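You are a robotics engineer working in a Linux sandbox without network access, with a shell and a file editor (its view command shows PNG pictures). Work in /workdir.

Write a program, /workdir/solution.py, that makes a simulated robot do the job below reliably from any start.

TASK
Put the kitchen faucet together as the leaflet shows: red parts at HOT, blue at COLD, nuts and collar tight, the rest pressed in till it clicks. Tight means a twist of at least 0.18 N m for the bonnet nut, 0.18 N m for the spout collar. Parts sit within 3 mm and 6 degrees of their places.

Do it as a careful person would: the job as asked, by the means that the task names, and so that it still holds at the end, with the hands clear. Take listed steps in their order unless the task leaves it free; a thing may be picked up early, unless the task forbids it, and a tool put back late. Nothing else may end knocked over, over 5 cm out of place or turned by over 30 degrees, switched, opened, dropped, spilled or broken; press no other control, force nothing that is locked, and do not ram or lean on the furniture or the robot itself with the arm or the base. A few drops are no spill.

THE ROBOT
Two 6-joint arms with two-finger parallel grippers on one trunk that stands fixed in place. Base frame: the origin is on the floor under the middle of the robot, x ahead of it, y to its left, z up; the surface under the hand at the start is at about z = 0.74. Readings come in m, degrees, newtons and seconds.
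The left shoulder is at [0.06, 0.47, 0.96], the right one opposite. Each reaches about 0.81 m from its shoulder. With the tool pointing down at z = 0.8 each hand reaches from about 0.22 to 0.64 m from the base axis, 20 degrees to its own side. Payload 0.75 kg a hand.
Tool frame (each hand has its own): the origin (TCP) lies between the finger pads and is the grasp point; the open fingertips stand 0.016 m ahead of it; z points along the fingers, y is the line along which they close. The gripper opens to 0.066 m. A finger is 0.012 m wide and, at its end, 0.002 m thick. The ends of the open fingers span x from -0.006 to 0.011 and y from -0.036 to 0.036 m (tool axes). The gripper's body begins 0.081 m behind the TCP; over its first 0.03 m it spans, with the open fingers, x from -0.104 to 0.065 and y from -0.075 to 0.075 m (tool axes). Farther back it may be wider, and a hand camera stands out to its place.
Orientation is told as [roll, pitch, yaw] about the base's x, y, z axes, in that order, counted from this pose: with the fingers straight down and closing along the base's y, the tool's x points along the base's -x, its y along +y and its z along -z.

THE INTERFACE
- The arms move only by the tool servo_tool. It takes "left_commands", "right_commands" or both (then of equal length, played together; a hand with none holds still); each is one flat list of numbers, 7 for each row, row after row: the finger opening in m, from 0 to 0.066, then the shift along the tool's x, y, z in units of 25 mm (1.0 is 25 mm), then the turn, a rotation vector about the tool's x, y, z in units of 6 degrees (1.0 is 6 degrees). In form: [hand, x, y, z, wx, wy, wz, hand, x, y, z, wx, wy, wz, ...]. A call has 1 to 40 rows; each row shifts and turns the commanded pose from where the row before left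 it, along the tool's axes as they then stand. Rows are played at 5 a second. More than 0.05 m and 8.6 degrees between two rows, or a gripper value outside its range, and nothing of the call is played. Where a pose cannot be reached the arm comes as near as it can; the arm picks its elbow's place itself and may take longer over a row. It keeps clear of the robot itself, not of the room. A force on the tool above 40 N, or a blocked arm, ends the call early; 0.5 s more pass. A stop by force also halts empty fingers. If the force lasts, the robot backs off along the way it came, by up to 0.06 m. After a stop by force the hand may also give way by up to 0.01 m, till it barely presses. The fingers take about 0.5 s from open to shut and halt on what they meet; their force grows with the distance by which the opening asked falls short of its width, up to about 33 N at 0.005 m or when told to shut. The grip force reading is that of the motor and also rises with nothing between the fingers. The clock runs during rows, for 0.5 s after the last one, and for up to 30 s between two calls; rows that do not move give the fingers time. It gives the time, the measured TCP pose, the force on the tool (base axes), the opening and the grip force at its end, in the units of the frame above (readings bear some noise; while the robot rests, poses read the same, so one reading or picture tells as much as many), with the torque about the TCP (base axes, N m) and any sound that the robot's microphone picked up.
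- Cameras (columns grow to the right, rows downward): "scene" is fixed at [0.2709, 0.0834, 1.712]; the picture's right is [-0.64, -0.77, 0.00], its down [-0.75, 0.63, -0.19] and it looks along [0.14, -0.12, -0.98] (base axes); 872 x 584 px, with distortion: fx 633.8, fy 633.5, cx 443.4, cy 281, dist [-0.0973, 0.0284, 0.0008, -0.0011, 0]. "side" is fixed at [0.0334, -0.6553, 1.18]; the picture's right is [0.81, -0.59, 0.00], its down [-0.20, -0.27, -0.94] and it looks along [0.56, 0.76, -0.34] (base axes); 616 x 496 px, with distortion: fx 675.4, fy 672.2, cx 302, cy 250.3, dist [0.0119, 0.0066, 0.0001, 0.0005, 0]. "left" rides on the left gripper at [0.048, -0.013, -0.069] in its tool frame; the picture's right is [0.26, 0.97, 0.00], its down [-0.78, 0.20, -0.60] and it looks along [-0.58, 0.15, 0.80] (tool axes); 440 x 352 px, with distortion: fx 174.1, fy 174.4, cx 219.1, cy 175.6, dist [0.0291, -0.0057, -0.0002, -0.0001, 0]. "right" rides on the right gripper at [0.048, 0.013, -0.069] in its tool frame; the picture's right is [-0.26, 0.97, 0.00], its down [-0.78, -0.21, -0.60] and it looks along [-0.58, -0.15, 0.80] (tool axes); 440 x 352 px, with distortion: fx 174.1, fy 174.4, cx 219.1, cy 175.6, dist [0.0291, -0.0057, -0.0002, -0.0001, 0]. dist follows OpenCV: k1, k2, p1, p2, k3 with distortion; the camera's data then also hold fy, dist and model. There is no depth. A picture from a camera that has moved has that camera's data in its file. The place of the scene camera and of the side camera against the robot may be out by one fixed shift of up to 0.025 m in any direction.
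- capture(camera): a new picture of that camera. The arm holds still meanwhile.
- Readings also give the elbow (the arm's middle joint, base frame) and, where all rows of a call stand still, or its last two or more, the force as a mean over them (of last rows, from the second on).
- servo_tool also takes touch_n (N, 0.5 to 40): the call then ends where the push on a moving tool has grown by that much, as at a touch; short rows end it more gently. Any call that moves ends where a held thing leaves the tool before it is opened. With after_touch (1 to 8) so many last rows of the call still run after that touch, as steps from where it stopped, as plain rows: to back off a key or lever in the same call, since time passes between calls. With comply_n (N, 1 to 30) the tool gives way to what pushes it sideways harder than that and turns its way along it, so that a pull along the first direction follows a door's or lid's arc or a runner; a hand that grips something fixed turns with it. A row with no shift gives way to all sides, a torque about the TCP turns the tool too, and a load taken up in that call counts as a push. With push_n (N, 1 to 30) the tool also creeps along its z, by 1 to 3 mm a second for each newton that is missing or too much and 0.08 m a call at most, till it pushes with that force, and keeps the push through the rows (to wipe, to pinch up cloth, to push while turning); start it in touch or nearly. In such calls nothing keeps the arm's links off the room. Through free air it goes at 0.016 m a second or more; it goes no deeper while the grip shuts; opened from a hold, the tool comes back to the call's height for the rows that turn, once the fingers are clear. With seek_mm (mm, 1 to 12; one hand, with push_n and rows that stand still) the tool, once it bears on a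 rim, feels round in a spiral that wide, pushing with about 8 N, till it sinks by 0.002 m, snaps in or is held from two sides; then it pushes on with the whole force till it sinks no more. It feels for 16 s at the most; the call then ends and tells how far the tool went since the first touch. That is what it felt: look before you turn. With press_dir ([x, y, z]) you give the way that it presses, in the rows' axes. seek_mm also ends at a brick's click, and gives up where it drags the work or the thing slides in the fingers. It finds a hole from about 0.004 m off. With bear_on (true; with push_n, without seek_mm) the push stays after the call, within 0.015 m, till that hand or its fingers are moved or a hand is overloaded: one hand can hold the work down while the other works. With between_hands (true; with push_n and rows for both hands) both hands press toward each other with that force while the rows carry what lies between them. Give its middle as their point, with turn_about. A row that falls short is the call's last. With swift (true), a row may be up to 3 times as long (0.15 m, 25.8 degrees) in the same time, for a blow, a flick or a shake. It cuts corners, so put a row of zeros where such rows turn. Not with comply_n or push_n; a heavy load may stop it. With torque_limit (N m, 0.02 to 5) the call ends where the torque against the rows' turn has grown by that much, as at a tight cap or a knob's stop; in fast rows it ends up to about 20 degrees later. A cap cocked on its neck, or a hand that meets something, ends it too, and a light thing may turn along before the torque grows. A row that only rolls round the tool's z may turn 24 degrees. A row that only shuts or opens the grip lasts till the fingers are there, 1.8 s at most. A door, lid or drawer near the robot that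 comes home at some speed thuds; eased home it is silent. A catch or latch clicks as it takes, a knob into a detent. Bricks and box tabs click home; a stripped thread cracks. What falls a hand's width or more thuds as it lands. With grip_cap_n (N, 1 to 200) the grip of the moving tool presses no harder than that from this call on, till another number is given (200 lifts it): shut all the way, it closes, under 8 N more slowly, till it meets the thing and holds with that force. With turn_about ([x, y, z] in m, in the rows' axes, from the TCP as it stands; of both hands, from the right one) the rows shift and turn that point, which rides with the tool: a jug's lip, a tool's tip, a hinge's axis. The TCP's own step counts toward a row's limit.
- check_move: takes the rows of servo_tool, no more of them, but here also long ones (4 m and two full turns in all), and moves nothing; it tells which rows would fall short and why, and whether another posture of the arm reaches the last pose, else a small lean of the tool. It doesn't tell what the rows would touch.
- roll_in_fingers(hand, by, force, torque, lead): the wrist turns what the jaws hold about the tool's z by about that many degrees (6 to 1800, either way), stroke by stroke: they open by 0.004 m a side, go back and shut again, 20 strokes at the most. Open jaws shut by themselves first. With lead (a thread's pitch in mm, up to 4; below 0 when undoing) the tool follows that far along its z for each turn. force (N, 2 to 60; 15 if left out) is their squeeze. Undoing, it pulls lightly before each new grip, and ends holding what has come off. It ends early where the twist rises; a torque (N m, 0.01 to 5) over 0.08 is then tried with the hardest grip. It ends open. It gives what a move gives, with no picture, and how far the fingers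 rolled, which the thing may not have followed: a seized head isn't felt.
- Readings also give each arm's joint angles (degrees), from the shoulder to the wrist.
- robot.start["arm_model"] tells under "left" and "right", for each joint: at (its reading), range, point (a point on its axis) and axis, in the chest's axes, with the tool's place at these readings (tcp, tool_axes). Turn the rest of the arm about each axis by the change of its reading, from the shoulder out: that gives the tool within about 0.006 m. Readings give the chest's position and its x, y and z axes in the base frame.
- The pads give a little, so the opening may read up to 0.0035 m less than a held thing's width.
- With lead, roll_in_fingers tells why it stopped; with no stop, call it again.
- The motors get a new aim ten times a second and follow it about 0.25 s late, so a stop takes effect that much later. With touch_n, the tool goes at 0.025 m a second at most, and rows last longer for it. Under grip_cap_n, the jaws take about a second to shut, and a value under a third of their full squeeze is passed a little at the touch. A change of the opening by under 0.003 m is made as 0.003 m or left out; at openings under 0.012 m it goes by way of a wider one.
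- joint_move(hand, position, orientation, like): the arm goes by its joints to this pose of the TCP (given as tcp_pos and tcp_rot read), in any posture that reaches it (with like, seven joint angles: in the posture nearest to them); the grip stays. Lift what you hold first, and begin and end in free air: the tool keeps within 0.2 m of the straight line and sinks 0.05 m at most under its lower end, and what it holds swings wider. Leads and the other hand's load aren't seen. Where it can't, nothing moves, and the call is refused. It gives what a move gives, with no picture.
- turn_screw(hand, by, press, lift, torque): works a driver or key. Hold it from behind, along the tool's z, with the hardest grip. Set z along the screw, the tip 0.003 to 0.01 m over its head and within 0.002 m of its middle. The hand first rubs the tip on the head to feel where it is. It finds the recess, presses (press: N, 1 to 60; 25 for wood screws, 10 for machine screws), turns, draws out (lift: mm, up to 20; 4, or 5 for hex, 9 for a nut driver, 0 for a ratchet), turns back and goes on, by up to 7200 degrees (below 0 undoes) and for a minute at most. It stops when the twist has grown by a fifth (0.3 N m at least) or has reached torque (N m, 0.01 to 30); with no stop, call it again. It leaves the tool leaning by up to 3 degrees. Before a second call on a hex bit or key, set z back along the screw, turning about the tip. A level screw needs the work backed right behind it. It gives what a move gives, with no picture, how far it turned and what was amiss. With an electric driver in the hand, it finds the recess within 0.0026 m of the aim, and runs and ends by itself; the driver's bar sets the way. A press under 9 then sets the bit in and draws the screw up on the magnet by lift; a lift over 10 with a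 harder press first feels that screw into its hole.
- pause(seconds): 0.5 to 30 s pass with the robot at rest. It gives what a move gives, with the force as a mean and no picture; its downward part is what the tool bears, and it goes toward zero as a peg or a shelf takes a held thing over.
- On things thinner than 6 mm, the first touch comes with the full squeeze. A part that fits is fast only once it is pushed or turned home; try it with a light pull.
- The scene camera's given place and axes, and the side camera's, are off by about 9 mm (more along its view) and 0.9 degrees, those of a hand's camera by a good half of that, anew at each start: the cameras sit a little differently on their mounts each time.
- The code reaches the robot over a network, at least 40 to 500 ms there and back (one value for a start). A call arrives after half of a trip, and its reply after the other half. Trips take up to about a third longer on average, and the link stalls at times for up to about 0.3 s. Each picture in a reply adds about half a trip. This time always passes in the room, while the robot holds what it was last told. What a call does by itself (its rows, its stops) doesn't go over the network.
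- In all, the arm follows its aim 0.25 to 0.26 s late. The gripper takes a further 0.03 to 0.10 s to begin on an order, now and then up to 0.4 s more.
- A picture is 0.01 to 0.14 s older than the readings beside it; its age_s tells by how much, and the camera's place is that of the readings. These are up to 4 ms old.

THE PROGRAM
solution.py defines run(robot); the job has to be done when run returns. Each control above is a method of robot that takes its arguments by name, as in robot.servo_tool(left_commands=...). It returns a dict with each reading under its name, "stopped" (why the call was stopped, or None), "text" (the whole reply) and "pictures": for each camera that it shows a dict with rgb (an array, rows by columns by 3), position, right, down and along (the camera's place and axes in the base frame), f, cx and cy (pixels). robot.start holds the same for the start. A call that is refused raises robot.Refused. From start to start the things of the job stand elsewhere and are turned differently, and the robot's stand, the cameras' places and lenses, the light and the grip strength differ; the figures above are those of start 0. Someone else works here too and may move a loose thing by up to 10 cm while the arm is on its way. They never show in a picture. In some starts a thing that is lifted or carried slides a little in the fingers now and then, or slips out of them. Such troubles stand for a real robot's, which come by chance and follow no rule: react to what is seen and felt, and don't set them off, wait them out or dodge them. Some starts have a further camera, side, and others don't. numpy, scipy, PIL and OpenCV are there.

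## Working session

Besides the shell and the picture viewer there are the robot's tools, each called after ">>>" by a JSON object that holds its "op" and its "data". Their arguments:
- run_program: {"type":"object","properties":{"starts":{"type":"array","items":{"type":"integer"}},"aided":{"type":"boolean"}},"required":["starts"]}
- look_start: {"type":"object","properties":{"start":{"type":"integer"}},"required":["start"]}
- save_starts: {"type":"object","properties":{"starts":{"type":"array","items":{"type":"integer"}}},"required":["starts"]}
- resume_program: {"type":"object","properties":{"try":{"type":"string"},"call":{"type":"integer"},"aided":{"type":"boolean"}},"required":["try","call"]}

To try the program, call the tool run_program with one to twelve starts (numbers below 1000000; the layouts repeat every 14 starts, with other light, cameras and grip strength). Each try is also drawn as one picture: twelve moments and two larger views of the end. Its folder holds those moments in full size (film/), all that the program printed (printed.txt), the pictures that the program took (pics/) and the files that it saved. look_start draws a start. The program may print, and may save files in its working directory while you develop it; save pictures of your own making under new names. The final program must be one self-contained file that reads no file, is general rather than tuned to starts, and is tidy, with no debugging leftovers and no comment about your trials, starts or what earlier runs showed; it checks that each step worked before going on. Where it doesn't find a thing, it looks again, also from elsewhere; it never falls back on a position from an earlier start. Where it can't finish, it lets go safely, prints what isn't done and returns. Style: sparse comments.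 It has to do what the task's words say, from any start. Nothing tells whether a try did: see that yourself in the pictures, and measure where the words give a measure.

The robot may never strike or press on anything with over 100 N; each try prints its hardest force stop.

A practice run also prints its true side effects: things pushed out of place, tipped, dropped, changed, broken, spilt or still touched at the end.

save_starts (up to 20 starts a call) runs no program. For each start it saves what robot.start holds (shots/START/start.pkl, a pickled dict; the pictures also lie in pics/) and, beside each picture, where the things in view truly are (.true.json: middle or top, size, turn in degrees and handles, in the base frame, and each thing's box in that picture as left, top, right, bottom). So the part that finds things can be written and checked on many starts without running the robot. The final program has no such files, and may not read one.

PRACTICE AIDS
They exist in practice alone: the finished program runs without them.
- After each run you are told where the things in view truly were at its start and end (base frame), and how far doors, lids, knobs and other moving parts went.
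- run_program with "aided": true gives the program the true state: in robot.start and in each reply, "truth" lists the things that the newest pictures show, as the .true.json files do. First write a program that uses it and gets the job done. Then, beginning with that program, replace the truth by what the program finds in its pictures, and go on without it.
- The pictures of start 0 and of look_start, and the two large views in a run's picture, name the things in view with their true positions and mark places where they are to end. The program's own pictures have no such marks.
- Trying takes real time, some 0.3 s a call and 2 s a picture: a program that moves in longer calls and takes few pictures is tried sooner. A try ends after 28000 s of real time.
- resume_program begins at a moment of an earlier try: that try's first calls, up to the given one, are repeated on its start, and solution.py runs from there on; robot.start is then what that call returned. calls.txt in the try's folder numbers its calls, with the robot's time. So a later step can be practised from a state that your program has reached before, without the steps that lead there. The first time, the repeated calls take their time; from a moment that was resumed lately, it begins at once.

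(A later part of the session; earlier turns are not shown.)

```bash
cd /workdir && cat src/d_arm.py
```

```text
# ---------------------------------------------------------------- one arm

class Trouble(Exception):
    """A step went wrong and may be tried again."""


class Lost(Trouble):
    """A thing isn't where it was taken to be."""


JOINTS = [0, 1, 3, 4, 5, 6]
OPEN, SHUT = .066, .003
PLATFORM = .15, .82  # front and top of the robot's own stand
PAD, WRIST = np.array([.0034, 0, .011]), np.array([0, 0, -.2])  # the middle of the grip and of the wrist, in the tool's frame
SAG = np.array([0, 1.19, .57, 0, .05, 0]) * DEG
FRICTION = np.array([.25, .7, .38, .12, .08, .29]) * DEG
STIFFNESS = np.array([43, 262, 222, 75, 38, 10.4])
CALIBRATION_PRIOR = 1 / np.r_[.04, .04, .003, [2.5 * DEG] * 6, [6 * MM] * 3, [.5 * DEG] * 3] ** 2
VIEW_NOISE = spread(.35, .12)


def find_faucet(pic, model, cov):
    """The faucet's fit in a picture whose pose is known to within a covariance, or None."""
    cov, slab = adjoint(pic.T) @ cov @ adjoint(pic.T).T, adjoint(pose(SLAB * UP))
    doubt = np.sqrt(np.diag(inv(slab) @ cov @ inv(slab).T)[:3].max())
    fit, vague = Fit([(pic, pic.T)], model, np.eye(4), cov), doubt > 4 * MM
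    if vague or fit.quality < .6:
        wide = span(np.clip(2 * doubt, .024, .12), .004)
        moves = lattice(wide, wide, [0], span((12 if vague else 4) * DEG, 2 * DEG))
        loose = cov + slab @ spread(6, 1) @ slab.T
        far = search([(pic, pic.T)], model, np.eye(4), loose, moves, 5, 1.5, (9, 6, 4, 3, 2, 1.5, 1.5))
        if far.score > fit.score + (0 if vague else 20 + fit.score / 4):
            fit = far
    if fit.support > 40 and fit.quality > max(.52 - fit.support / 2000, .4):
        return fit


class Arm:
    """Moves one arm in the faucet's frame, calibrated by what its camera sees."""

    def __init__(self, robot, side):
        self.robot, self.side, self.sign = robot, side, 1 if side == "left" else -1
        start, model = robot.start, robot.start["arm_model"][side]
        chest = pose(start["chest position"], nearest_rotation(start["chest axes"]))
        self.zero = np.radians(model["at"])[JOINTS]
        self.limits = np.radians(model["range"])[JOINTS] + np.array([3, -3]) * DEG
        self.points = apply(chest, np.array(model["point"])[JOINTS])
        axes = np.array(model["axis"])[JOINTS] @ chest[:3, :3].T
        self.axes = axes / norm(axes, axis=1)[:, None]
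        self.rest = chest @ pose(model["tcp"], nearest_rotation(model["tool_axes"]))
        self.base, self.errors, self.sightings = pose([-.5, 0, 0]), np.zeros(15), {}
        self.cov, self.fix = np.diag(1 / CALIBRATION_PRIOR), np.eye(4)
        self.sounds, self.failures = [], []
        self.read(start)
        self.mount = inv(self.chain(self.q)[0]) @ Picture(start["pictures"][side]).T
        self.finger_fit = self.thing = self.held = self.gripped = None
        self.opening, self.sag, self.drift, self.rub = OPEN, SAG.copy(), np.zeros(6), np.zeros(6)
        self.aim, self.load = self.q - SAG, np.zeros(3)

    # Kinematics

    def chain(self, q):
        """Tool pose and Jacobian in the base frame, as the motors reckon them."""
        T, points, axes = np.eye(4), [], []
        for point, axis, turn in zip(self.points, self.axes, q - self.zero):
            points.append(apply(T, point))
            axes.append(T[:3, :3] @ axis)
            R = expm(axis * turn)
            T = T @ pose(point - R @ point, R)
        T, axes = T @ self.rest, np.array(axes)
        return T, np.r_[np.cross(axes, T[:3, 3] - np.array(points)).T, axes.T]

    def forward(self, q):
        """True tool pose and Jacobian in the faucet's frame."""
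        T, J = self.chain(q + self.errors[3:9])
        B = self.fix @ pose(self.errors[:3]) @ self.base
        return B @ T, np.kron(np.eye(2), B[:3, :3]) @ J

    @property
    def tool(self):
        return self.forward(self.q)[0]

    @property
    def eye(self):
        return self.mount @ twist(self.errors[9:])

    def azimuth(self, p):
        return bearing(p - apply(pose(self.errors[:3]) @ self.base, self.points[1]))

    def allows(self, q, spare=0):
        """Tells whether a posture keeps off the joints' ends, the singular postures and the robot's stand."""
        slack = min(*(q - self.limits[:, 0]), *(self.limits[:, 1] - q), q[2] - 17 * DEG, q[4] - 9 * DEG, 84 * DEG - abs(q[3]))
        if slack <= spare * 5 * DEG:
            return False
        return outside(apply(self.chain(q)[0], GRIPPER_BODY)[:, ::2] - PLATFORM).min() > .039 + spare * .007

    def outline(self, q, body):
        """Where points that ride on the tool lie, and some round the forearm."""
        T, J = self.forward(q)
        inward = J[3:, 3] * np.sign(self.axes[3] @ (self.points[2] - self.points[4]))
        forearm = apply(T, WRIST) + np.arange(0, .24, .025)[:, None] * inward
        return np.concatenate([apply(T, body), *(forearm + .035 * d for d in np.r_[np.eye(3)[:2], -np.eye(3)])])

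    def inverse(self, goal, seed=None):
        """Joint angles for a tool pose, or None if it's out of easy reach."""
        q = seed
        if seed is None:
            q = np.array([0, 25, 75, 0, 70, 0]) * DEG
            q[0] = self.azimuth(self.forward(q)[0][:3, 3]) - self.azimuth(goal[:3, 3])
            turn = self.forward(q)[0][:3, :3].T @ goal[:3, 1]
            q[5] = np.arctan2(turn[0], turn[1])
        for _ in range(25):
            T, J = self.forward(q)
            e = np.r_[goal[:3, 3] - T[:3, 3], logm(goal[:3, :3] @ T[:3, :3].T)]
            if abs(e).max() < 2e-5:
                q = wrap(q)
                return q if self.allows(q) else None
            step = solve(J.T @ J + 1e-6 * np.eye(6), J.T @ e)
            q = q + step / max(1, abs(step).max() / .4)
        return None

    # Motion

    def read(self, reply):
        get = lambda name: np.array(reply[f"{self.side}_{name}"], float)
        q = np.radians(get("joint angles"))[JOINTS]
        T, J = self.chain(q)
        R = Rotation.from_euler("xyz", get("tcp_rot"), degrees=True).as_matrix() @ DOWNWARD
        e, w = np.r_[get("tcp_pos") - T[:3, 3], logm(R @ T[:3, :3].T)], np.repeat([100., 1.], 3)
        self.q = q + solve(J.T * w @ J + np.eye(6), J.T * w @ e)
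        self.width, self.torque = float(get("width")), self.base[:3, :3] @ get("wrist_torque")
        if reply.get("heard"):
            self.sounds.append(str(reply["heard"]))

    def heft(self, q):
        """Scales sag and friction, which at the shoulder grow with the reach."""
        lever = apply(self.chain(q)[0], [0, 0, -.13]) - self.points[1]
        return np.array([1, norm(lever[:2]) / .5, 1, 1, 1, 1])

    def play(self, aims, opening=None, rest=1, **options):
        """Sends joint aims as rows of the tool's steps."""
        self.opening = self.opening if opening is None else float(np.clip(opening, 0, OPEN))
        rows, before = [], self.chain(self.aim)[0]
        for aim in [*aims, *[aims[-1] if len(aims) else self.aim] * rest]:
            after = self.chain(aim)[0]
            step = untwist(inv(before) @ after)
            n = int(max(norm(step[:3]) / .049, norm(step[3:]) / (8.4 * DEG))) + 1
            for i in range(n):
                shift = expm(-step[3:] * i / n) @ step[:3] / n
                rows.append(([self.opening, *(shift / .025), *(step[3:] / n / (6 * DEG))], aim))
            before = after
        for i in range(0, len(rows), 40):
            reply = self.servo([round(float(x), 6) for row, _ in rows[i:i + 40] for x in row], **options)
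            self.aim = rows[i:i + 40][-1][1]
            if reply["stopped"] or any("out of reach" in key for key in reply):
                self.jump(self.q)
                raise Trouble(reply["stopped"] or f"the {self.side} hand fell short")

    def servo(self, numbers, **options):
        reply = self.robot.servo_tool(**{self.side + "_commands": numbers}, **options)
        self.read(reply)
        return reply

    def seek(self):
        """Has the robot feel round for the hole under what the hand holds."""
        self.servo([self.opening, 0, 0, 0, 0, 0, 0] * 3, push_n=5, seek_mm=4, press_dir=(-self.tool[2, :3]).tolist())
        self.jump(self.q)

    def jump(self, q):
        """Goes straight to joint angles, which also pins down the command."""
        self.drift, self.rub, self.load = np.zeros(6), np.zeros(6), np.zeros(3)
        self.aim = q - self.sag * self.heft(q)
        T = self.chain(self.aim)[0]
        angles = Rotation.from_matrix(T[:3, :3] @ DOWNWARD).as_euler("xyz", degrees=True)
        self.read(self.robot.joint_move(hand=self.side, position=T[:3, 3].tolist(), orientation=angles.tolist(),
                                        like=np.insert(np.degrees(self.aim), 2, 0).tolist()))

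    def follow(self, path, load=None, tip=PAD, **options):
        """Runs through joint angles, leading each joint by its sag and friction.

        In contact, the load is the force that a point of the tool is to end up exerting."""
        aims, start, last, before = [], self.q, self.q, self.load
        self.load = np.zeros(3) + (0 if load is None else load)
        path = list(path) + [path[-1]] * (int(norm(self.load - before) / 4) + 1 - len(path))
        for i, q in enumerate(path):
            self.rub = np.clip(self.rub + (q - last) / (.04 * DEG), -1, 1)
            self.drift = self.drift * np.exp(-abs(q - last) / (3 * DEG))
            lead, heft = np.zeros(6), self.heft(q)
            if load is not None:
                T, J = self.forward(q)
                force = before + (self.load - before) * (i + 1) / len(path)
                lead = (adjoint(pose(-T[:3, :3] @ tip)) @ J)[:3].T @ force / STIFFNESS
                self.rub = np.where(abs(q - last) < .5 * DEG, np.clip(self.rub + lead / (.1 * DEG), -1, 1), self.rub)
            aims.append(q + (FRICTION * self.rub - self.sag) * heft - self.drift + lead)
            last = q
        try:
            self.play(aims, **options)
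        except Trouble:
            if load is None and self.width > SHUT:
                self.retrace([start, *path])
            raise
        if load is None:
            error = np.clip(self.q - self.aim + (FRICTION * self.rub - self.sag) * heft, -DEG, DEG)
            self.sag, self.drift = np.clip(self.sag + .2 * error / heft, SAG - .5 * DEG, SAG + .5 * DEG), .8 * error

    def retrace(self, way):
        """Goes back along a way on which the arm was stopped."""
        got = norm(np.array(way) - self.q, axis=1).argmin()
        self.follow(way[max(got - 1, 0)::-1], load=0)

    def reach(self, goal):
        q = self.inverse(goal)
        if q is None:
            raise Trouble(f"the {self.side} hand can't reach {goal[:3, 3].round(3)}")
        return q

    def swing(self, start, end, pace):
        """Joint angles from one posture to another, eased at both ends, and how far along each is."""
        way = norm((self.forward(end)[0] - self.forward(start)[0])[:3, 3])
        s = np.linspace(0, 1, int(1.5 * max(way / pace, abs(end - start).max() / (8 * DEG))) + 2)[1:]
        s = s * s * (3 - 2 * s)
        return start + s[:, None] * (end - start), s

    def move(self, goal, pace, **options):
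        """Goes to a tool pose in a straight line."""
        here, path = self.tool[:3, 3], []
        for guess, s in zip(*self.swing(self.q, self.reach(goal), pace)):
            q = self.inverse(pose(here + s * (goal[:3, 3] - here), self.forward(guess)[0][:3, :3]), guess)
            path.append(guess if q is None else q)
        self.follow(path, **options)

    def miss(self, goal, tip=PAD):
        """How far a point of the tool, and the tool's turn, fall short of a pose."""
        T = self.tool
        return np.r_[apply(goal, tip) - apply(T, tip), logm(goal[:3, :3] @ T[:3, :3].T)]

    def settle(self, goal, tip=PAD, within=.7 * MM, tries=4):
        """Creeps up on a pose, mostly with the big joints, which take finer steps."""
        weight = 1 / np.array([.2 * MM, .2 * MM, .6 * MM, .5 * DEG, .5 * DEG, DEG]) ** 2
        for _ in range(tries):
            e = self.miss(goal, tip)
            if norm(e[:2]) < within and abs(e[2]) < 2 * within and norm(e[3:]) < DEG:
                return True
            T, J = self.forward(self.q)
            J = adjoint(pose(-T[:3, :3] @ tip)) @ J
            cost = 1 / (np.array([1, 1, 1, .5, .5, .7]) * DEG) ** 2
            for _ in range(2):
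                step = solve(J.T * weight @ J + np.diag(cost), J.T * weight @ e)
                idle = abs(step) < np.array([.04, .07, .05, .3, .3, .4]) * DEG
                cost[idle] = 1e12
            self.follow([self.q + step * ~idle], rest=1)
        return False

    def grip(self, opening, **options):
        self.play([], opening, rest=3, **options)

    def fold(self):
        """Draws the hand in toward its shoulder, where it can swing freely."""
        azimuth = self.azimuth(self.tool[:3, 3])
        shoulder = apply(self.base, self.points[1]) * [1, 1, 0]
        self.jump(self.inverse(hand_pose(shoulder + .255 * heading(azimuth) + 1.04 * UP, azimuth)))

    # Sight

    def look(self):
        pic = Picture(self.robot.capture(camera=self.side)["pictures"][self.side])
        pic.T, pic.q = self.tool @ self.eye, self.q
        for hull in gripper_hulls(self.width):
            pic.cover(apply(inv(self.eye), hull))
        return pic

    def find_fingers(self):
        """Places the camera against the open fingers."""
        pic = self.look()
        pic.free[:] = 1
        moves = lattice(span(.014, .002), span(.014, .002), span(.018, .002), [0])
        fit = search([(pic, self.mount)], fingers(self.width), np.eye(4), spread(4, .5), moves, 4, 1.5, (6, 4, 3, 2, 1.5, 1.5))
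        if fit.quality < .7:
            return False
        eye = inv(fit.T) @ self.mount
        self.finger_fit = eye, inv(inv(adjoint(eye).T @ fit.info @ adjoint(eye) + np.eye(6)) + spread(.2, .15))
        self.calibrate()
        return True

    def camera_jacobian(self, q):
        T, J = self.forward(q)
        back = adjoint(inv(self.eye)) @ np.kron(np.eye(2), T[:3, :3].T)
        return T @ self.eye, np.c_[back[:, :3], back @ J, np.eye(6)]

    def calibrate(self):
        """Solves for the base's shift, the joints' offsets and the camera's mounting."""
        self.fix = np.eye(4)
        for _ in range(3):
            terms = []
            for q, (seen, weight) in self.sightings.items():
                camera, J = self.camera_jacobian(np.array(q))
                terms.append((untwist(inv(seen) @ camera), J, weight))
            if self.finger_fit:
                terms.append((untwist(inv(self.finger_fit[0]) @ self.eye), np.eye(15)[9:], self.finger_fit[1]))
            step = np.zeros(15)
            for robust in (0, .1, .1, .1):
                A, b = np.diag(CALIBRATION_PRIOR), CALIBRATION_PRIOR * self.errors
                for e, J, W in terms:
                    left = e + J @ step
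                    JW = J.T @ W / (1 + robust * left @ W @ left)
                    A, b = A + JW @ J, b + JW @ e
                step = -solve(A, b)
            self.errors, self.cov = self.errors + step, inv(A)
            if abs(step).max() < 5e-4:
                break

    def register(self, pic, model=faucet_body):
        """Refines the calibration, and the picture's pose, by the faucet in it."""
        pic.T, J = self.camera_jacobian(pic.q)
        fit = find_faucet(pic, model, 2 * J @ self.cov @ J.T + 8 * VIEW_NOISE)
        if not fit:
            return False
        seen = inv(fit.T) @ pic.T
        weight = inv(inv(adjoint(seen).T @ fit.info @ adjoint(seen) + np.eye(6)) + VIEW_NOISE)
        self.sightings[tuple(pic.q)] = seen, weight
        self.calibrate()
        camera = self.camera_jacobian(pic.q)[0]
        pic.T = camera @ twist(VIEW_NOISE @ weight @ untwist(inv(camera) @ seen))
        self.fix = pic.T @ inv(camera)
        return True
```

```bash
cd /workdir && cat src/e_room.py
```

```text
# ---------------------------------------------------------------- the work area

LOOSE, HELD, SEATED, FITTED, LOST = range(5)
VICINITY = np.array([[-.03], [.03]])
CELLS = np.stack(np.meshgrid(*(np.arange(a, b, .004) for a, b in zip(*BENCH)), 0, indexing="ij"), -1)[:, :, 0]


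class Thing:
    def __init__(self, shape, T, stance=None):
        self.shape, self.state, self.home, self.doubtful, self.pinch = shape, LOOSE, False, False, None
        self.lay(T, stance or shape)

    def lay(self, T, stance):
        self.T = T @ stance.rest
        self.toppled = self.shape in STANCES and tilt_of(self.T) > 6 * DEG
        self.stance = stance if self.toppled else self.shape

    @property
    def place(self):
        return self.T @ inv(self.stance.rest)

    @property
    def opening(self):
        """How far the fingers open for it: no more than the pinch, if it's being got out of a tight spot."""
        return self.pinch or min(RECIPES[self.shape].opening + .01 * self.toppled, .056)

    def fills(self, width):
        return .006 < width < self.pinch - .002 if self.pinch else RECIPES[self.shape].holds(width)

    @property
    def p(self):
        return self.T[:3, 3]

    @property
    def yaw(self):
        return yaw_of(self.T)

    @property
    def skew(self):
        """How far a handle is from square."""
        return abs(wrap(self.yaw, np.pi / 2)) * (self.shape is HANDLE)

    def on(self, port):
        return norm((self.p - port)[:2]) < .008 and self.p[2] > SLAB

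    def lost(self):
        """The thing still counts as being in the way till stock is taken anew."""
        self.state = LOST
        return Lost(f"the {self.shape.name} isn't in its place")


class Room:
    """What stands where, in the faucet's frame."""

    def __init__(self):
        self.things, self.missed, self.bare = [], [], 0 * CELLS

    def faucet(self, eye):
        """The edges of the faucet as far as it's built."""
        fitted = [(t.shape, t.T, apply(inv(t.T), eye)) for t in self.things if t.state == FITTED and t.shape is not SPOUT]
        edges = joined([faucet_body(eye)] + [placed(T, shape(near)) for shape, T, near in fitted])
        seen = np.ones(len(edges[0]), bool)
        for shape, T, near in fitted:
            seen &= ~shape.hides(apply(inv(T), edges[0]), near)
        return [e[seen] for e in edges]

    def top(self, port):
        """The height of what's built on a port."""
        return max([PORT_TOP] + [t.p[2] + t.shape.height for t in self.things if t.state == FITTED and t.on(port)])

    def gaps(self, P, skip=None):
        """The distance of each point from the furniture, the faucet and the things, but for the table."""
        leaflet = np.c_[.11 + .4 * (P[:, 2] - TABLE) - P[:, 0], abs(P[:, 1] - .07) - .26, P[:, 2] - 1.02]
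        body = [box_distance(P, *SLAB_BOX), box_distance(P, *DECK_BOX)]
        body += [cylinder_distance(P - centre, outer, 0, PORT_TOP) for centre, outer, _ in PORTS]
        gaps = np.min([outside(leaflet), outside(SHELF - P[:, :2]), np.maximum(np.min(body, 0), -box_distance(P, *TUNNEL))], 0)
        for thing in self.things:
            near = abs(P - thing.p).max(1) < (.3 if thing.shape.period > np.pi else .11)
            if thing is not skip and thing.state != HELD and near.any():
                gaps[near] = np.minimum(gaps[near], thing.shape.distance(apply(inv(thing.T), P[near])))
        return gaps

    def strain(self, arm, poses, body, skip=None, bound=np.inf):
        """How awkward and how cramped the worst of some poses of a hand is. From the bound on it counts as endless."""
        worst, q = 0., None
        for T in poses:
            q = arm.inverse(T, q) if T[2, 2] < -.4 else None
            if q is None or not arm.allows(q, 1):
                return np.inf
            bends = max(0, 66 * DEG - q[2]), q[3], q[5], np.pi - tilt_of(T)
            strain = norm(np.degrees(bends) / [15, 60, 100, 40]) ** 2
            strain += 4 * sum(norm(untwist(inv(T) @ bad) / np.repeat([.04, 12 * DEG], 3)) < 1 for bad in arm.failures)
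            if strain < bound:
                P = arm.outline(q, body)
                behind = np.minimum(norm(P - T[:3, 3], axis=1), .15)
                gap = (np.minimum(self.gaps(P + 4 * MM * UP, skip), P[:, 2] + 5 * MM - TABLE) - .03 * behind).min()
                strain += (max(0, .012 - gap) / .004) ** 2 if gap > -.002 else np.inf
            if strain >= bound:
                return np.inf
            worst = max(worst, strain)
        return worst

    def easiest(self, arm, thing, options):
        """The least strain, and its choice, among pairs of a choice and the poses that a hand takes for it round a thing."""
        facing = lambda T: np.cos(bearing(T[:3, 2] - .4 * T[:3, 0]) - arm.azimuth(T[:3, 3]))
        best, body = (np.inf, None), gripper_points(thing.opening)
        for choice, poses in sorted((o for o in options if facing(o[1][0]) > -.25), key=lambda o: -facing(o[1][0])):
            best = min(best, (self.strain(arm, poses, body, thing, best[0]), choice), key=first)
        return best

    def clearings(self, thing, side):
        """Free places on the table between the arms, some way apart, the best first. Side is a y to tend to."""
        spots = grid((-.22, -.14, TABLE), (-.1, .14, TABLE), .015)[::2]
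        free = np.min([self.gaps(spots + z * UP, thing) for z in (.01, .03)], 0)
        merit = np.minimum(free, .06) - norm(spots[:, :2] - [-.17, side / 2], axis=1) / 8
        return [T[:3, 3] for T in peaks(np.array([pose(p) for p in spots]), merit, 6, .04)]

    def blocks(self):
        """The pose and the box of each thing with a level top."""
        boards = [(t.T, t.shape.box) for t in self.things if isinstance(t.shape, Board)]
        return [(np.eye(4), SLAB_BOX), (np.eye(4), DECK_BOX)] + boards

    def floor(self, P):
        """The height of the table, or of the top of a block, under points."""
        over = lambda T, box: (abs(apply(inv(T), P)) < box[1])[..., :2].all(-1)
        return np.max([np.where(over(T, box), T[2, 3] + box[1, 2], TABLE) for T, box in self.blocks()], 0)

    def holes(self, shape):
        """The poses of a part in the hole that it comes in."""
        board, hole = HOLES.get(shape, (None, None))
        return [upright([*apply(t.T, hole)[:2], TABLE + hole[2]], t.yaw) for t in self.things if t.shape is board]

    def haunts(self, pics, shape, count):
        """Fits of an upright shape, each with its stance, in the likeliest places first."""
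        yield from ranked([(fit_upright(pics, shape, T), shape) for T in self.holes(shape)], .33)
        if shape in ZONES:
            yield from ranked(sweep(pics, shape, ZONES[shape], TABLE, count), .38)
        area, z = (ZONES[SPOUT_BOARD], TABLE + HOLES[SPOUT][1][2]) if shape is SPOUT else (BENCH, TABLE)
        yield from ranked(sweep(pics, shape, area, z, count), .38)

    def aerial(self, pics):
        """The colours of the bench against the table's: for each cell, the median of the pictures that show it."""
        floor, layers = self.floor(CELLS), []
        P = CELLS + (floor + .008)[..., None] * UP
        for pic in pics:
            hidden = [behind_box(apply(inv(T), P), apply(inv(T), pic.T[:3, 3]), *box) for T, box in self.blocks()]
            seen = pic.sees(P) & ~np.any(hidden, 0)
            colours = np.log(pic.sample(pic.pixels(apply(inv(pic.T), P))) + 10)
            layers.append(np.ma.array(colours - np.median(colours[seen & (floor == TABLE)], 0), mask=np.dstack([~seen] * 3)))
        return np.ma.median(np.ma.stack(layers), 0).filled(0)

    def strays(self, pics, shape):
        """Rated fits of a part that has gone astray: where it was last, where its colour has turned up, and upright anywhere."""
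        now, before = (view @ TINTS.get(shape, (-1, 0, 1)) for view in (self.aerial(pics), self.bare))
        news = gaussian_filter(now - np.maximum(before, median_filter(now, 19)), shape.radius / .009) * self.vacant(.005)
        misses = [t.place[:3, 3] for t in self.missed if t.shape is shape]
        leads = [T[:3, 3] for T in peaks(np.array([pose(p) for p in CELLS.reshape(-1, 3)]), news.ravel(), 3, .03)]
        for fit, stance in [*(self.likeliest(pics, shape, p) for p in leads + misses[-1:]), *self.haunts(pics, shape, 5)]:
            apart = lambda P: norm((P - fit.T[:3, 3])[..., :2], axis=-1)
            merit = fit.quality + news[apart(CELLS) < .016].max(initial=0) - .1 * sum(apart(p) < .02 for p in misses)
            if merit > .35:
                yield merit, Thing(shape, fit.T, stance)

    def vacant(self, margin):
        """Tells which cells lie off all the small parts."""
        parts = [(t.place[:2, 3], t.shape.points[:, 0].max()) for t in self.things if t.shape in STANCES and t.state != HELD]
        return np.all([norm(CELLS[..., :2] - p, axis=2) > radius + margin for p, radius in parts], 0)

    def count(self, shape):
        return sum(t.shape is shape for t in self.things)

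    def take_stock(self, pics):
        """Finds the loose things anew in pictures, and tells whether all are there."""
        before = self.things
        self.missed += [t for t in before if t.state == LOST]
        self.things = [t for t in before if t.state == HELD or t.state != LOST and any(map(t.on, (HOT, MIDDLE, COLD)))]
        sure = [t for t in before if t.state != LOST and not (t.state == LOOSE and (t.doubtful or t.toppled))]
        for shape, count in STOCK.items():
            watched, fits = bool(before) and shape in STANCES, self.haunts(pics, shape, count + 4)
            expected = sum(t.shape is shape for t in sure) if watched else count
            while self.count(shape) < expected and (found := next(fits, None)):
                thing = Thing(shape, found[0].T)
                thing.doubtful = watched and not any(t.shape is shape and norm(t.p - thing.p) < .008 for t in sure)
                self.things += [thing] * (not self.taken(shape, thing.place))
        strays = [found for shape in STANCES if self.count(shape) < STOCK[shape] for found in self.strays(pics, shape)]
        for _, thing in sorted(strays, key=first, reverse=True):
            thing.doubtful = True
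            if self.count(thing.shape) < STOCK[thing.shape] and not self.taken(thing.shape, thing.place):
                self.things.append(thing)
        if not before:
            self.bare = self.aerial(pics) * self.vacant(.02)[..., None]
        return len(self.things) == sum(STOCK.values())

    def taken(self, shape, T, skip=None):
        """Tells whether another part stands in that place, or a block lies over it."""
        parts = [t for t in self.things if t is not skip and t.state != HELD and isinstance(t.shape, Part)]
        near = any(norm((t.place - T)[:2, 3]) < .02 for t in parts)
        return isinstance(shape, Part) and (near or T[2, 3] < TABLE + MM < self.floor(T[:3, 3]))

    def lodged(self, pics, shape, stance, place):
        """The likeliest poses of a stance near a place, each let down onto what lies under it."""
        shifts, poses, scores = lattice(*[span(.024, .004)] * 2, [0], [0]), [], []
        for yaw in np.arange(0, stance.period or 1e-3, 15 * DEG):
            T = shifts @ upright(place * [1, 1, 0], yaw)
            P = apply(upright(0, yaw) @ stance.rest, shape.points) + T[:, None, :3, 3]
            floor, level = self.floor(P), self.floor(T[:, None, :3, 3])
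            T[:, 2, 3] = (np.where(floor < level + .025, floor, level) - P[..., 2]).max(1)
            middle = T[len(T) // 2]
            poses.append(T)
            scores.append(sum(evidence(pic, inv(pic.T) @ middle, stance, inv(middle) @ T, 1.5, 64) for pic in pics))
        return peaks(np.concatenate(poses), np.concatenate(scores), 2 + (stance in STANCES[shape]), .012)

    def likeliest(self, pics, shape, place, skip=None):
        """The best fit of a part near a place, and its stance. It takes clearer evidence to have it lean or sink in."""
        place = np.r_[place[:2], self.floor(place) + .01]
        pics = sorted(pics, key=lambda pic: norm(pic.T[:3, 3] - place) - pic.sees(place))[:4]
        fits = [(1, fit_upright(pics, shape, T), shape) for T in self.holes(shape) if norm(T[:2, 3] - place[:2]) < .04]
        for stance in STANCES[shape] + LEANINGS[shape]:
            for T in self.lodged(pics, shape, stance, place):
                fit = fit_upright(pics, stance, T)
                for trust, fit in [(.83, loosened(pics, fit, stance))] + [(1, fit)] * (stance in STANCES[shape]):
                    P = apply(fit.T @ stance.rest, shape.points)
                    sunk = min(self.gaps(P, skip).min(), P[:, 2].min() - TABLE) < -2.5 * MM
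                    fits.append((trust * (.8 if sunk else 1) * (not self.taken(shape, fit.T, skip)), fit, stance))
        alone = lambda fit, stance: sum(Fit([(pic, pic.T)], stance, fit.T, spread(1, .5), (2, 1.5, 1.5)).score for pic in pics)
        fits = sorted(fits, key=lambda f: -f[0] * f[1].score)[:8]
        return max(fits, key=lambda f: f[0] * alone(*f[1:]))[1:]


def ranked(fits, quality):
    fits = [(fit, stance) for fit, stance in fits if fit.quality > quality]
    return sorted(fits, key=lambda f: -f[0].quality * f[0].support / (f[0].support + 20))


def views_of(pics, T):
    return [(pic, pic.T) for pic in pics if norm(pic.T[:3, 3] - T[:3, 3]) < .45]


def fit_upright(pics, stance, T):
    """Fits a thing that rests on something level."""
    play = 1 if stance is SPOUT or stance.tilt else .3
    cov = spread([3, 3, 1 if stance.tilt else .3], [play, play, 8 if stance.period else .01])
    return Fit(views_of(pics, T), stance, T, cov)


def loosened(pics, fit, stance):
    """Fits a part anew that may lean on something."""
    middle, round_ = stance.rest @ pose(stance.height / 2 * UP), getattr(stance, "shape", stance) is not HANDLE
    cov = adjoint(middle) @ spread(5, [15, 15, .01 if round_ else 15]) @ adjoint(middle).T
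    return Fit(views_of(pics, fit.T), stance, fit.T, cov, (6, 4, 4, 3, 3, 2, 2, 1.5, 1.5))


def sweep(pics, stance, area, z, count):
    """The likeliest fits of a stance in an area, each paired with it. Boards and the spout come in roughly square."""
    step = 6 * DEG if stance.period > np.pi and not stance.tilt else 15 * DEG
    yaws = span(36 * DEG, step) if step < 15 * DEG else np.arange(0, stance.period or step, step)
    return [(fit_upright(pics, stance, T), stance) for T in scan(pics, stance, *area, z, yaws, count)]


class Roadmap:
    """Finds a way between two postures of an arm that keeps clear of everything."""

    LEVERS = np.array([.6, .55, .45, .22, .22, .12])

    def __init__(self, room, arm, end, opening, other):
        self.room, self.arm, self.other, self.nodes = room, arm, inv(other.tool), [arm.q, end]
        self.body = gripper_points(opening)
        if arm.thing:
            self.body = np.r_[self.body, apply(arm.held, arm.thing.shape.points)]
        self.ends = [(P, self.gaps(P)) for P in (arm.outline(q, self.body) for q in self.nodes)]
        self.edges = {}

    def gaps(self, P):
        hand = box_distance(apply(self.other, P), GRIPPER_BODY.min(0), [*GRIPPER_BODY.max(0)[:2], .016])
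        return np.minimum(np.minimum(self.room.gaps(P), hand), P[:, 2] - TABLE)

    def toll(self, postures):
        """The price of being near things in each posture. What is near at an end needs only draw away."""
        P = np.array([self.arm.outline(q, self.body) for q in postures])
        gaps = self.gaps(P.reshape(-1, 3)).reshape(P.shape[:2])
        enough = np.minimum(*(gap - MM + .2 * norm(P - Q, axis=2) for Q, gap in self.ends))
        lack = lambda margin: np.maximum(np.minimum(enough, margin) - gaps, 0).max(1)
        return np.where(lack(.006) > 0, np.inf, (lack(.03) / .008) ** 2)

    def price(self, a, b):
        length = norm((b - a) * self.LEVERS)
        for n in (3, int(length / .012) + 1):
            postures = a + (np.arange(n)[:, None] + .5) / n * (b - a)
            tolls = self.toll(postures)
            if tolls.max() == np.inf or not all(map(self.arm.allows, postures[n // 6::n // 3 + 1])):
                return np.inf
        return .03 + length * (1 + tolls.mean()) + .05 * tolls.max()

    def grow(self, count, random):
        """Adds postures round and between the ends, mostly over and in front of them."""
        a, b = (self.arm.forward(q)[0][:3, 3] for q in self.nodes[:2])
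        for _ in range(count):
            shares = np.clip(random.uniform(-.7, 1.7) + random.normal(0, 1, 3) * random.integers(2), 0, 1)
            q, far = self.nodes[0] + shares.mean() * (self.nodes[1] - self.nodes[0]), random.uniform(.02, .15)
            shift = random.normal([-.4, .2 * self.arm.sign, .5], .6) * far
            turn = random.normal(0, 1, 3) * [1.2, 1.2, 3] * far * random.integers(2)
            q = self.arm.inverse(pose(a + shares * (b - a) + shift, expm(turn) @ self.arm.forward(q)[0][:3, :3]), q)
            if q is not None and self.arm.allows(q, .5) and self.toll([q])[0] < 6:
                self.nodes.append(q)

    def cheapest(self, among, caution, patience):
        """The cheapest chain among some nodes. An edge is only priced once a promising chain uses it."""
        nodes, best = np.array(self.nodes)[among], (np.inf, [])
        lengths, tolls = norm((nodes[:, None] - nodes) * self.LEVERS, axis=2), self.toll(nodes)
        prices = .03 + lengths * (1 + caution * lengths + (tolls[:, None] + tolls) / 2)
        for _ in range(patience):
            totals, before = dijkstra(prices, indices=0, return_predecessors=True)
            if totals[1] >= best[0]:
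                break
            chain = [1]
            while chain[0]:
                chain.insert(0, before[chain[0]])
            for i, j in zip(chain, chain[1:]):
                if (among[i], among[j]) not in self.edges:
                    self.edges[among[i], among[j]] = self.price(nodes[i], nodes[j])
                prices[i, j] = self.edges[among[i], among[j]]
                if prices[i, j] == np.inf:
                    break
            best = min(best, (prices[chain[:-1], chain[1:]].sum(), [among[i] for i in chain]))
        return best

    def find(self):
        """Joint angles along the way, closer together where it's tight."""
        random, length = np.random.default_rng(len(self.arm.sightings)), norm((self.nodes[1] - self.nodes[0]) * self.LEVERS)
        best = self.cheapest([0, 1], 0, 1)
        for count, fair in ((80, 1.3), (120, 2.5), (250, np.inf)):
            if best[0] >= fair * (length + .05):
                self.grow(count, random)
                chain = self.cheapest(list(range(len(self.nodes))), 6, count)[1]
                best = min(best, self.cheapest([0, 1, *chain[1:-1]], 0, 30))
        legs = [(self.nodes[i], self.nodes[j]) for i, j in zip(best[1], best[1][1:])]
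        paces = [.035 / np.sqrt(1 + min(self.toll(np.linspace(a, b, 7)).max(), 8)) for a, b in legs]
        return [q for (a, b), pace in zip(legs, paces) for q in self.arm.swing(a, b, pace)[0]]
```

```bash
cd /workdir && sed -n 1,360p src/f_job.py
```

```text
# ---------------------------------------------------------------- the job

class Recipe:
    """How a part is taken and fitted, in mm: the grip's height over its foot, the fingers' opening and the widths that they
    may close to; the foot's height over the port where it hovers, at the rims it has to pass, at rest and at home.
    The force, in N, is the hardest that it's pressed with."""

    def __init__(self, grip, opening, widths, hover, rims, rest, home, finish, force, leans=(0, 10, 20, 28, 35, 42)):
        self.grip, self.opening, self.hover, self.rest, self.home = np.array([grip, opening, hover, rest, home]) * MM
        self.widths, self.rims = np.array(widths) * MM, np.array(rims) * MM
        self.finish, self.force, self.leans = finish, force, np.array(leans) * DEG

    def holds(self, width):
        return self.widths[0] < width < self.widths[1]

    def grasp(self, azimuth, lean):
        """The tool's pose in the part's frame."""
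        return hand_pose(self.grip * UP, azimuth, lean) @ pose(-PAD)

    def seat(self, port):
        return port + (PORT_TOP + self.home) * UP


RECIPES = {
    BUSHING: Recipe(27, 42, (22.5, 28), 3, [0], -17, -20, "push", 28),
    **dict.fromkeys((RED_CARTRIDGE, BLUE_CARTRIDGE), Recipe(37.5, 38, (12, 17.5), 3, [0], -24, -25, "push", 20)),
    COLLAR: Recipe(16, 56, (35, 42), 12, [9, 0], -5.5, -10.3, "screw", 4),
    NUT: Recipe(11, 54, (32, 38.5), 6, [0], -5, -10, "screw", 4),
    SPOUT: Recipe(85, 45, (14.5, 19), 20, [15], -23, -26, "click", 40, (45, 50, 55)),
    HANDLE: Recipe(25, 42, (19, 34), 34, [31], 17, 14.7, "click", 40),
    **dict.fromkeys((RED_BUTTON, BLUE_BUTTON), Recipe(13.3, 34, (14, 19), 50, [], 46, 42.3, "click", 28))}
STEPS = [(BUSHING, MIDDLE), (RED_CARTRIDGE, HOT), (BLUE_CARTRIDGE, COLD), (COLLAR, MIDDLE), (NUT, HOT), (NUT, COLD),
         (SPOUT, MIDDLE), (HANDLE, HOT), (HANDLE, COLD), (RED_BUTTON, HOT), (BLUE_BUTTON, COLD)]
# The left hand's x, y, z, azimuth and lean; the right hand's are their mirror images.
VIEWS = [(-.13, .11, 1.04, -15, 5), (-.06, .2, 1.03, -90, 0), (-.08, .14, 1.03, 50, 0), (-.21, .17, .94, -10, 0),
         (-.19, .05, .92, -80, 0), (-.17, .04, .93, 30, 0), (-.06, .07, .93, -40, 10), (0, .03, .92, -50, 30)]
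PARK, WATCH = (-.25, .3, 1.02, 0, 0), (-.21, .08, 1.08, -20, 15)
ROUND_ABOUT = np.arange(-180, 180, 15) * DEG
ROLLED_OVER = np.array([-25, -30, -35, -40]) * DEG  # leans that reach under the spout
TIGHT, PITCH = .3, .005 / (1050 * DEG)


def station(arm, x, y, z, azimuth, lean):
    return hand_pose([x, arm.sign * y, z], arm.sign * azimuth * DEG, lean * DEG)


def raised(T, by):
    return pose(by * UP) @ T


def backed(T, by):
    return T @ pose(-by * UP)


def approach(shape, T):
    """The tool's pose before a grasp, with the fingertips over the part."""
    return backed(T, min(shape.height - RECIPES[shape].grip + .026, .05) / -T[2, 2])


def squared(shape, grasp):
    """A grasp with a round part's frame spun so that the fingers point toward its x."""
    return grasp if shape.period else upright(0, -bearing(grasp[:3, 2])) @ grasp


def refit(arm, views, model):
    """Fits the held part anew. Only clear evidence counts for its having swivelled or sunk between the pads."""
    shape, grip = arm.thing.shape, RECIPES[arm.thing.shape].grip
    pads, long = inv(arm.gripped) @ pose(PAD, expm([np.pi / 2, 0, 0])), shape.height > .016
    spin = spread(.01, [.01, .01, .01 if len(views) > 1 else 2])
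    cov = lambda deg: adjoint(pads) @ spread([1.5, 1.5, .3], [.6, .6, deg]) @ adjoint(pads).T + spin
    swivels = pads @ lattice(*[span(.006, .002)] * 2, [0], span(20 * DEG * long, 4 * DEG)) @ inv(pads)
    drops = lattice([0], [0], [0] if shape is SPOUT else np.arange(0, grip - shape.height, -.004), [0])
    fit = Fit(views, model, arm.gripped, cov(.7))
    slid = search(views, model, arm.gripped, cov(3 if long else 1), (swivels[:, None] @ drops).reshape(-1, 4, 4), 5)
    sideways = norm(apply(inv(slid.T) @ arm.gripped, grip * UP)[:2])
    if slid.score > (1.2 + .12 * sideways / MM) * fit.score + 2:
        fit, arm.gripped = slid, slid.T
    arm.held = fit.T


class Descent:
    """A held part that goes straight down toward a pose, with heights counted from there."""

    def __init__(self, arm, T):
        self.arm, self.T = arm, T

    def at(self, z):
        return raised(self.T, z) @ inv(self.arm.held)

    @property
    def foot(self):
        return self.arm.held[:3, 3]

    @property
    def level(self):
        return apply(self.arm.tool, self.foot)[2] - self.T[2, 3]

    def push(self, z, force=0):
        self.arm.move(self.at(z), .004, load=-force * UP, tip=self.foot)

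    def enter(self, rim, rest):
        """Takes the foot past a rim, feeling for the hole if it catches."""
        caught = lambda: self.level > max(rim - .0035, (rim + rest) / 2)
        self.push(max(rim - .005, rest))
        if caught():
            self.push(self.level, 3)
        if caught():
            self.arm.seek()
        return not caught()

    def nestle(self):
        """Feels for a shallow hole, and goes on from the pose in which the part found it."""
        self.arm.seek()
        self.T = raised(self.arm.tool @ self.arm.held, -self.level)

    def press(self, recipe, most):
        """Presses the part on, harder and harder, and tells whether it got to where it should."""
        depth = self.level
        with contextlib.suppress(Trouble):
            for force in range(4, most + 1, 4):
                if self.arm.sounds or recipe.finish == "push" and force > 18 and depth < recipe.home + MM:
                    break
                self.push(min(self.level, recipe.rest), force)
                depth = self.level
            self.push(depth)
        if recipe.finish == "click":
            return bool(self.arm.sounds)
        return depth < (recipe.rest if recipe.finish == "screw" else recipe.home) + .003


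class Job:
    def __init__(self, robot):
        self.robot, self.arms, self.room = robot, [Arm(robot, side) for side in ("left", "right")], Room()
        self.arm, self.done, self.surveys, self.faults = None, 0, 0, (Trouble, robot.Refused)

    def begin(self):
        for arm in self.arms:
            arm.fold()
            arm.jump(arm.inverse(station(arm, *PARK)))
        self.persist("finding the faucet", self.survey)

    def persist(self, name, action, *args):
        """Tries an action anew after each trouble, looking round first if a thing has gone astray."""
        astray = False
        for _ in range(10):
            try:
                if astray or any(t.state == LOST for t in self.room.things):
                    self.survey()
                    astray = False
                return action(*args)
            except self.faults as trouble:
                print(f"{name}: {trouble}")
                astray |= isinstance(trouble, Lost)
                for arm in self.arms:
                    with contextlib.suppress(*self.faults):
                        self.back_out(arm)
        raise Trouble(f"{name}: given up")

    def build(self, shape, port):
        thing = next((t for t in self.room.things if t.shape is shape and t.state == SEATED and t.on(port)), None)
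        if not thing:
            for arm in self.arms:
                if arm.thing and (arm.thing.shape is not shape or arm.thing.toppled or arm.thing.pinch):
                    self.put_aside(arm)
            self.arm = next((arm for arm in self.arms if arm.thing), None) or self.fetch(shape, port)
            thing = self.release(self.arm, port, self.insert(self.arm, port))
        self.finish(thing, port)

    def back_out(self, arm):
        """Gives up a part that has left the fingers, and takes the hand out of a tight spot."""
        if arm.thing and arm.width < SHUT:
            thing, port = arm.thing, STEPS[self.done][1]
            thing.T = arm.tool @ arm.held
            if thing.on(port) and thing.p[2] < PORT_TOP + RECIPES[thing.shape].hover:
                self.release(arm, port)
            else:
                thing.state, arm.thing = LOST, None
        if arm.thing or self.room.gaps(apply(arm.tool, gripper_points(arm.width))).min() < .01:
            arm.failures.append(arm.tool)
            if not arm.thing:
                arm.grip(max(arm.opening, arm.width + .012))
            self.withdraw(arm)

    def withdraw(self, arm, by=.035):
        """Lifts a hand, or draws it back along its fingers if it's empty."""
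        here = arm.tool
        inward = pose(-by / 4 * heading(arm.azimuth(here[:3, 3])))
        goals = [raised(here, by) if arm.thing else backed(here, by), inward @ raised(here, by), raised(here, by / 2)]
        goals.sort(key=lambda goal: self.room.gaps(apply(goal, GRIPPER_BODY)).min() < 0)
        for goal in [goal for goal in goals if arm.inverse(goal) is not None][:1]:
            arm.move(goal, .008, load=0)

    def other(self, arm):
        return self.arms[arm is self.arms[0]]

    def go(self, arm, goal, opening=None):
        path = Roadmap(self.room, arm, arm.reach(goal), max(arm.width, opening or 0), self.other(arm)).find()
        if not path:
            arm.failures.append(goal)
            raise Trouble(f"no free way for the {arm.side} hand to {goal[:3, 3].round(3)}")
        arm.follow(path, opening=opening)

    def park(self, arm):
        if norm(arm.miss(station(arm, *PARK))[:3]) > .04:
            self.go(arm, station(arm, *PARK))

    def travel(self, arm, goal, opening=None):
        self.park(self.other(arm))
        self.go(arm, goal, opening)

    # Looking

    def look(self, arm):
        pic = arm.look()
        arm.register(pic, self.room.faucet)
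        return pic

    def overhead(self):
        """The scene camera's picture, placed by the faucet in it, or None."""
        pic = Picture(self.robot.capture(camera="scene")["pictures"]["scene"])
        pic.T = pose(np.mean([arm.errors[:3] for arm in self.arms], 0)) @ self.arms[0].base @ pic.T
        fit = find_faucet(pic, self.room.faucet, spread(20, 1.2))
        if fit:
            pic.T = inv(fit.T) @ pic.T
            return pic

    def tour(self, arm, change):
        """Calibrates an arm on the faucet in a round of views, and returns their pictures."""
        pics = []
        for goal in [station(arm, *(view + change)) for view in VIEWS]:
            if (arm.sightings or goal[2, 3] > 1) and self.room.strain(arm, [goal], gripper_points(OPEN + .02)) < 5:
                self.travel(arm, goal, None if arm.thing else OPEN)
                if not arm.finger_fit:
                    arm.find_fingers()
                pics.append(self.look(arm))
        if len(arm.sightings) < 3 or not arm.finger_fit:
            raise Trouble(f"the {arm.side} camera hasn't made out the faucet and its own fingers")
        for pic in reversed(pics):
            arm.register(pic, self.room.faucet)
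        arm.calibrate()
        for pic in pics:
            pic.T = arm.camera_jacobian(pic.q)[0]
        return pics

    def survey(self):
        """Finds the loose things, each time from slightly different views, and from some more if one is missing."""
        pics = []
        for _ in range(2):
            turn, self.surveys = 2.4 * self.surveys, self.surveys + 1
            for arm in self.arms:
                pics += self.tour(arm, np.r_[.02 * heading(turn), 15 * np.sin(turn), 0] * (turn > 0))
            if self.room.take_stock(pics):
                break

    def examine(self, thing):
        """Tells by close views from several sides how a thing lies that may have toppled."""
        pics, T = [], thing.place
        for lean, arm, turn in itertools.product((15, 35), sorted(self.arms, key=lambda a: -a.sign * thing.p[1]), (-70, 0, 70)):
            goal = backed(hand_pose(T[:3, 3], arm.azimuth(thing.p) + turn * DEG, lean * DEG), .085)
            if len(pics) < 3 and self.room.strain(arm, [goal], gripper_points(OPEN + .02)) < 8:
                self.travel(arm, goal, OPEN)
                pics.append(self.look(arm))
        if pics:
            fit, stance = self.room.likeliest(pics, thing.shape, T[:3, 3], thing)
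            if fit.quality < .3:
                raise thing.lost()
            thing.lay(fit.T, stance)
        thing.doubtful = False

    def locate(self, arm, thing, wide=False):
        """Looks at a loose thing from close by. Tells whether it stands about as it was thought to."""
        pic, stance, T = self.look(arm), thing.stance, thing.place
        fits = [fit_upright([pic], stance, T)]
        if wide and thing.shape is not SPOUT and not thing.toppled:
            fits += [fit for fit, _ in sweep([pic], stance, T[:2, 3] + VICINITY, T[2, 3], 3)]
        fit = max(fits, key=lambda f: f.score * (1.4 if f is fits[0] else not self.room.taken(thing.shape, f.T, thing)))
        if fit.quality < .3:
            raise thing.lost()
        yaw = yaw_of(inv(T) @ fit.T)
        turn = wrap(yaw, stance.period) if stance.period else 0
        thing.lay(fit.T @ upright(0, turn - yaw), stance)
        return norm((fit.T - T)[:3, 3]) < .008 and abs(turn) < 12 * DEG

    def inspect(self, arm, watcher=None):
        """Measures how the part sits in the fingers, and where the faucet is. The spout's turn takes views from afar."""
        shape, pic = arm.thing.shape, arm.look()
        if arm.width < SHUT:
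            raise Trouble("it has left the fingers")
        behind = copy.deepcopy(pic)
        for hull in shape.hulls():
            behind.cover(apply(inv(arm.eye) @ arm.held, hull), 5)
        arm.register(behind, self.room.faucet)
        bare = shape is SPOUT and not (watcher and (arm.tool @ arm.held)[2, 3] < PORT_TOP)
        views, model = [(pic, arm.eye)], BARE_SPOUT if bare else STANCES[shape][0] if arm.thing.toppled else shape
        if watcher:
            views += [(far, inv(arm.tool) @ far.T) for far in (self.look(watcher), self.overhead()) if far]
            moves = lattice([0], span(.004, .002), span(.006, .003), span(12 * DEG, 1.5 * DEG))
            turned = search(views[1:], model, arm.held, spread(2, [1.5, 1.5, 4]), moves, 12)
            arm.gripped = arm.gripped @ upright(0, yaw_of(inv(arm.gripped) @ turned.T))
        refit(arm, views, model)
        if bare:
            slip = pose(SPOUT.slip(pic, inv(arm.eye) @ arm.held) * UP)
            arm.held, arm.gripped = arm.held @ slip, arm.gripped @ slip

    def check(self, arm, thing, port):
        """Tells how far over its home a part is seen to sit on a port, or None if it isn't there."""
        pic, recipe, crossed = self.look(arm), RECIPES[thing.shape], thing.shape is HANDLE
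        model, cov = RAISED_HANDLE if crossed else thing.shape, spread([.4, .4, 3], [.5, .5, 4 if thing.shape.period else .01])
        moves = lattice([0], [0], np.arange(-.002, recipe.hover - recipe.home, .001), span(6 * DEG * crossed, 3 * DEG))
        homes = [upright(recipe.seat(port), thing.yaw + turn) for turn in span(45 * DEG * crossed, 15 * DEG)]
        fit = max((search([(pic, pic.T)], model, home, cov, moves) for home in homes), key=lambda f: f.score)
        if fit.quality > .33:
            thing.T = fit.T @ upright(0, -np.pi / 2 * round(yaw_of(inv(thing.T) @ fit.T) / (np.pi / 2)))
            return fit.T[2, 3] - recipe.seat(port)[2]

    # Planning

    def berth(self, arm, thing, grasp, foot, stance=None):
        """The strain and the yaw of the easiest way to set a part on a port or, in some stance, on the table.

        A lying part is left across the arm's reach, where a roll of the wrist can right it."""
        yaws = np.arange(0, 2 * np.pi, thing.shape.period) if thing.shape.period and not stance else ROUND_ABOUT
        if stance and stance.tilt:
            yaws = yaws[abs(np.cos(yaws - arm.azimuth(foot))) < .5]
        ends = [(yaw, upright(foot, yaw) @ (stance or thing.shape).rest @ grasp) for yaw in yaws]
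        return self.room.easiest(arm, thing, [(yaw, [T, raised(T, .05), backed(T, .03)]) for yaw, T in ends])

    def grasp(self, arm, thing, lean):
        """The strain and the pose of the easiest grasp at a lean."""
        shape, recipe = thing.shape, RECIPES[thing.shape]
        azimuths = np.radians((75, 90) if shape is SPOUT else (45, 135, 225, 315)) if shape.period else ROUND_ABOUT
        goals = [thing.T @ recipe.grasp(azimuth, lean) for azimuth in azimuths]
        strain, grasp = self.easiest_grasp(arm, thing, goals)
        return strain + 4 * (lean < 0), arm, grasp

    def easiest_grasp(self, arm, thing, goals):
        """The least strain among tool poses round a thing, and that pose in the thing's frame."""
        pads = apply(goals[0], PAD)
        lift = max(0, self.room.floor(thing.place[:3, 3]) + .009 - pads[2]) * thing.toppled
        goals = [raised(T, lift) for T in goals if T[2, 2] < -.4]
        return self.room.easiest(arm, thing, [(inv(thing.T) @ T, [T, approach(thing.shape, T), raised(T, .04)]) for T in goals])

    def plan(self, thing, foot, stance=None):
        """The strain, the arm and the grasp with which a thing is best taken to a port, or to the table."""
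        best = np.inf, None, None
        for leans in (RECIPES[thing.shape].leans, ROLLED_OVER)[:2 if stance else 1]:
            options = [self.grasp(arm, thing, lean) for arm in self.arms for lean in leans if best[0] > 7]
            for strain, arm, grasp in sorted(options, key=first):
                if strain < best[0]:
                    best = min(best, (strain + self.berth(arm, thing, grasp, foot, stance)[0], arm, grasp), key=first)
        return best

    def effort(self, thing, T, home, later):
        """The strain of taking a thing home from a pose, with some further things in the way."""
        before = self.room.things, thing.T
        self.room.things, thing.T = self.room.things + later, T
        strain = self.plan(thing, home)[0]
        self.room.things, thing.T = before
```

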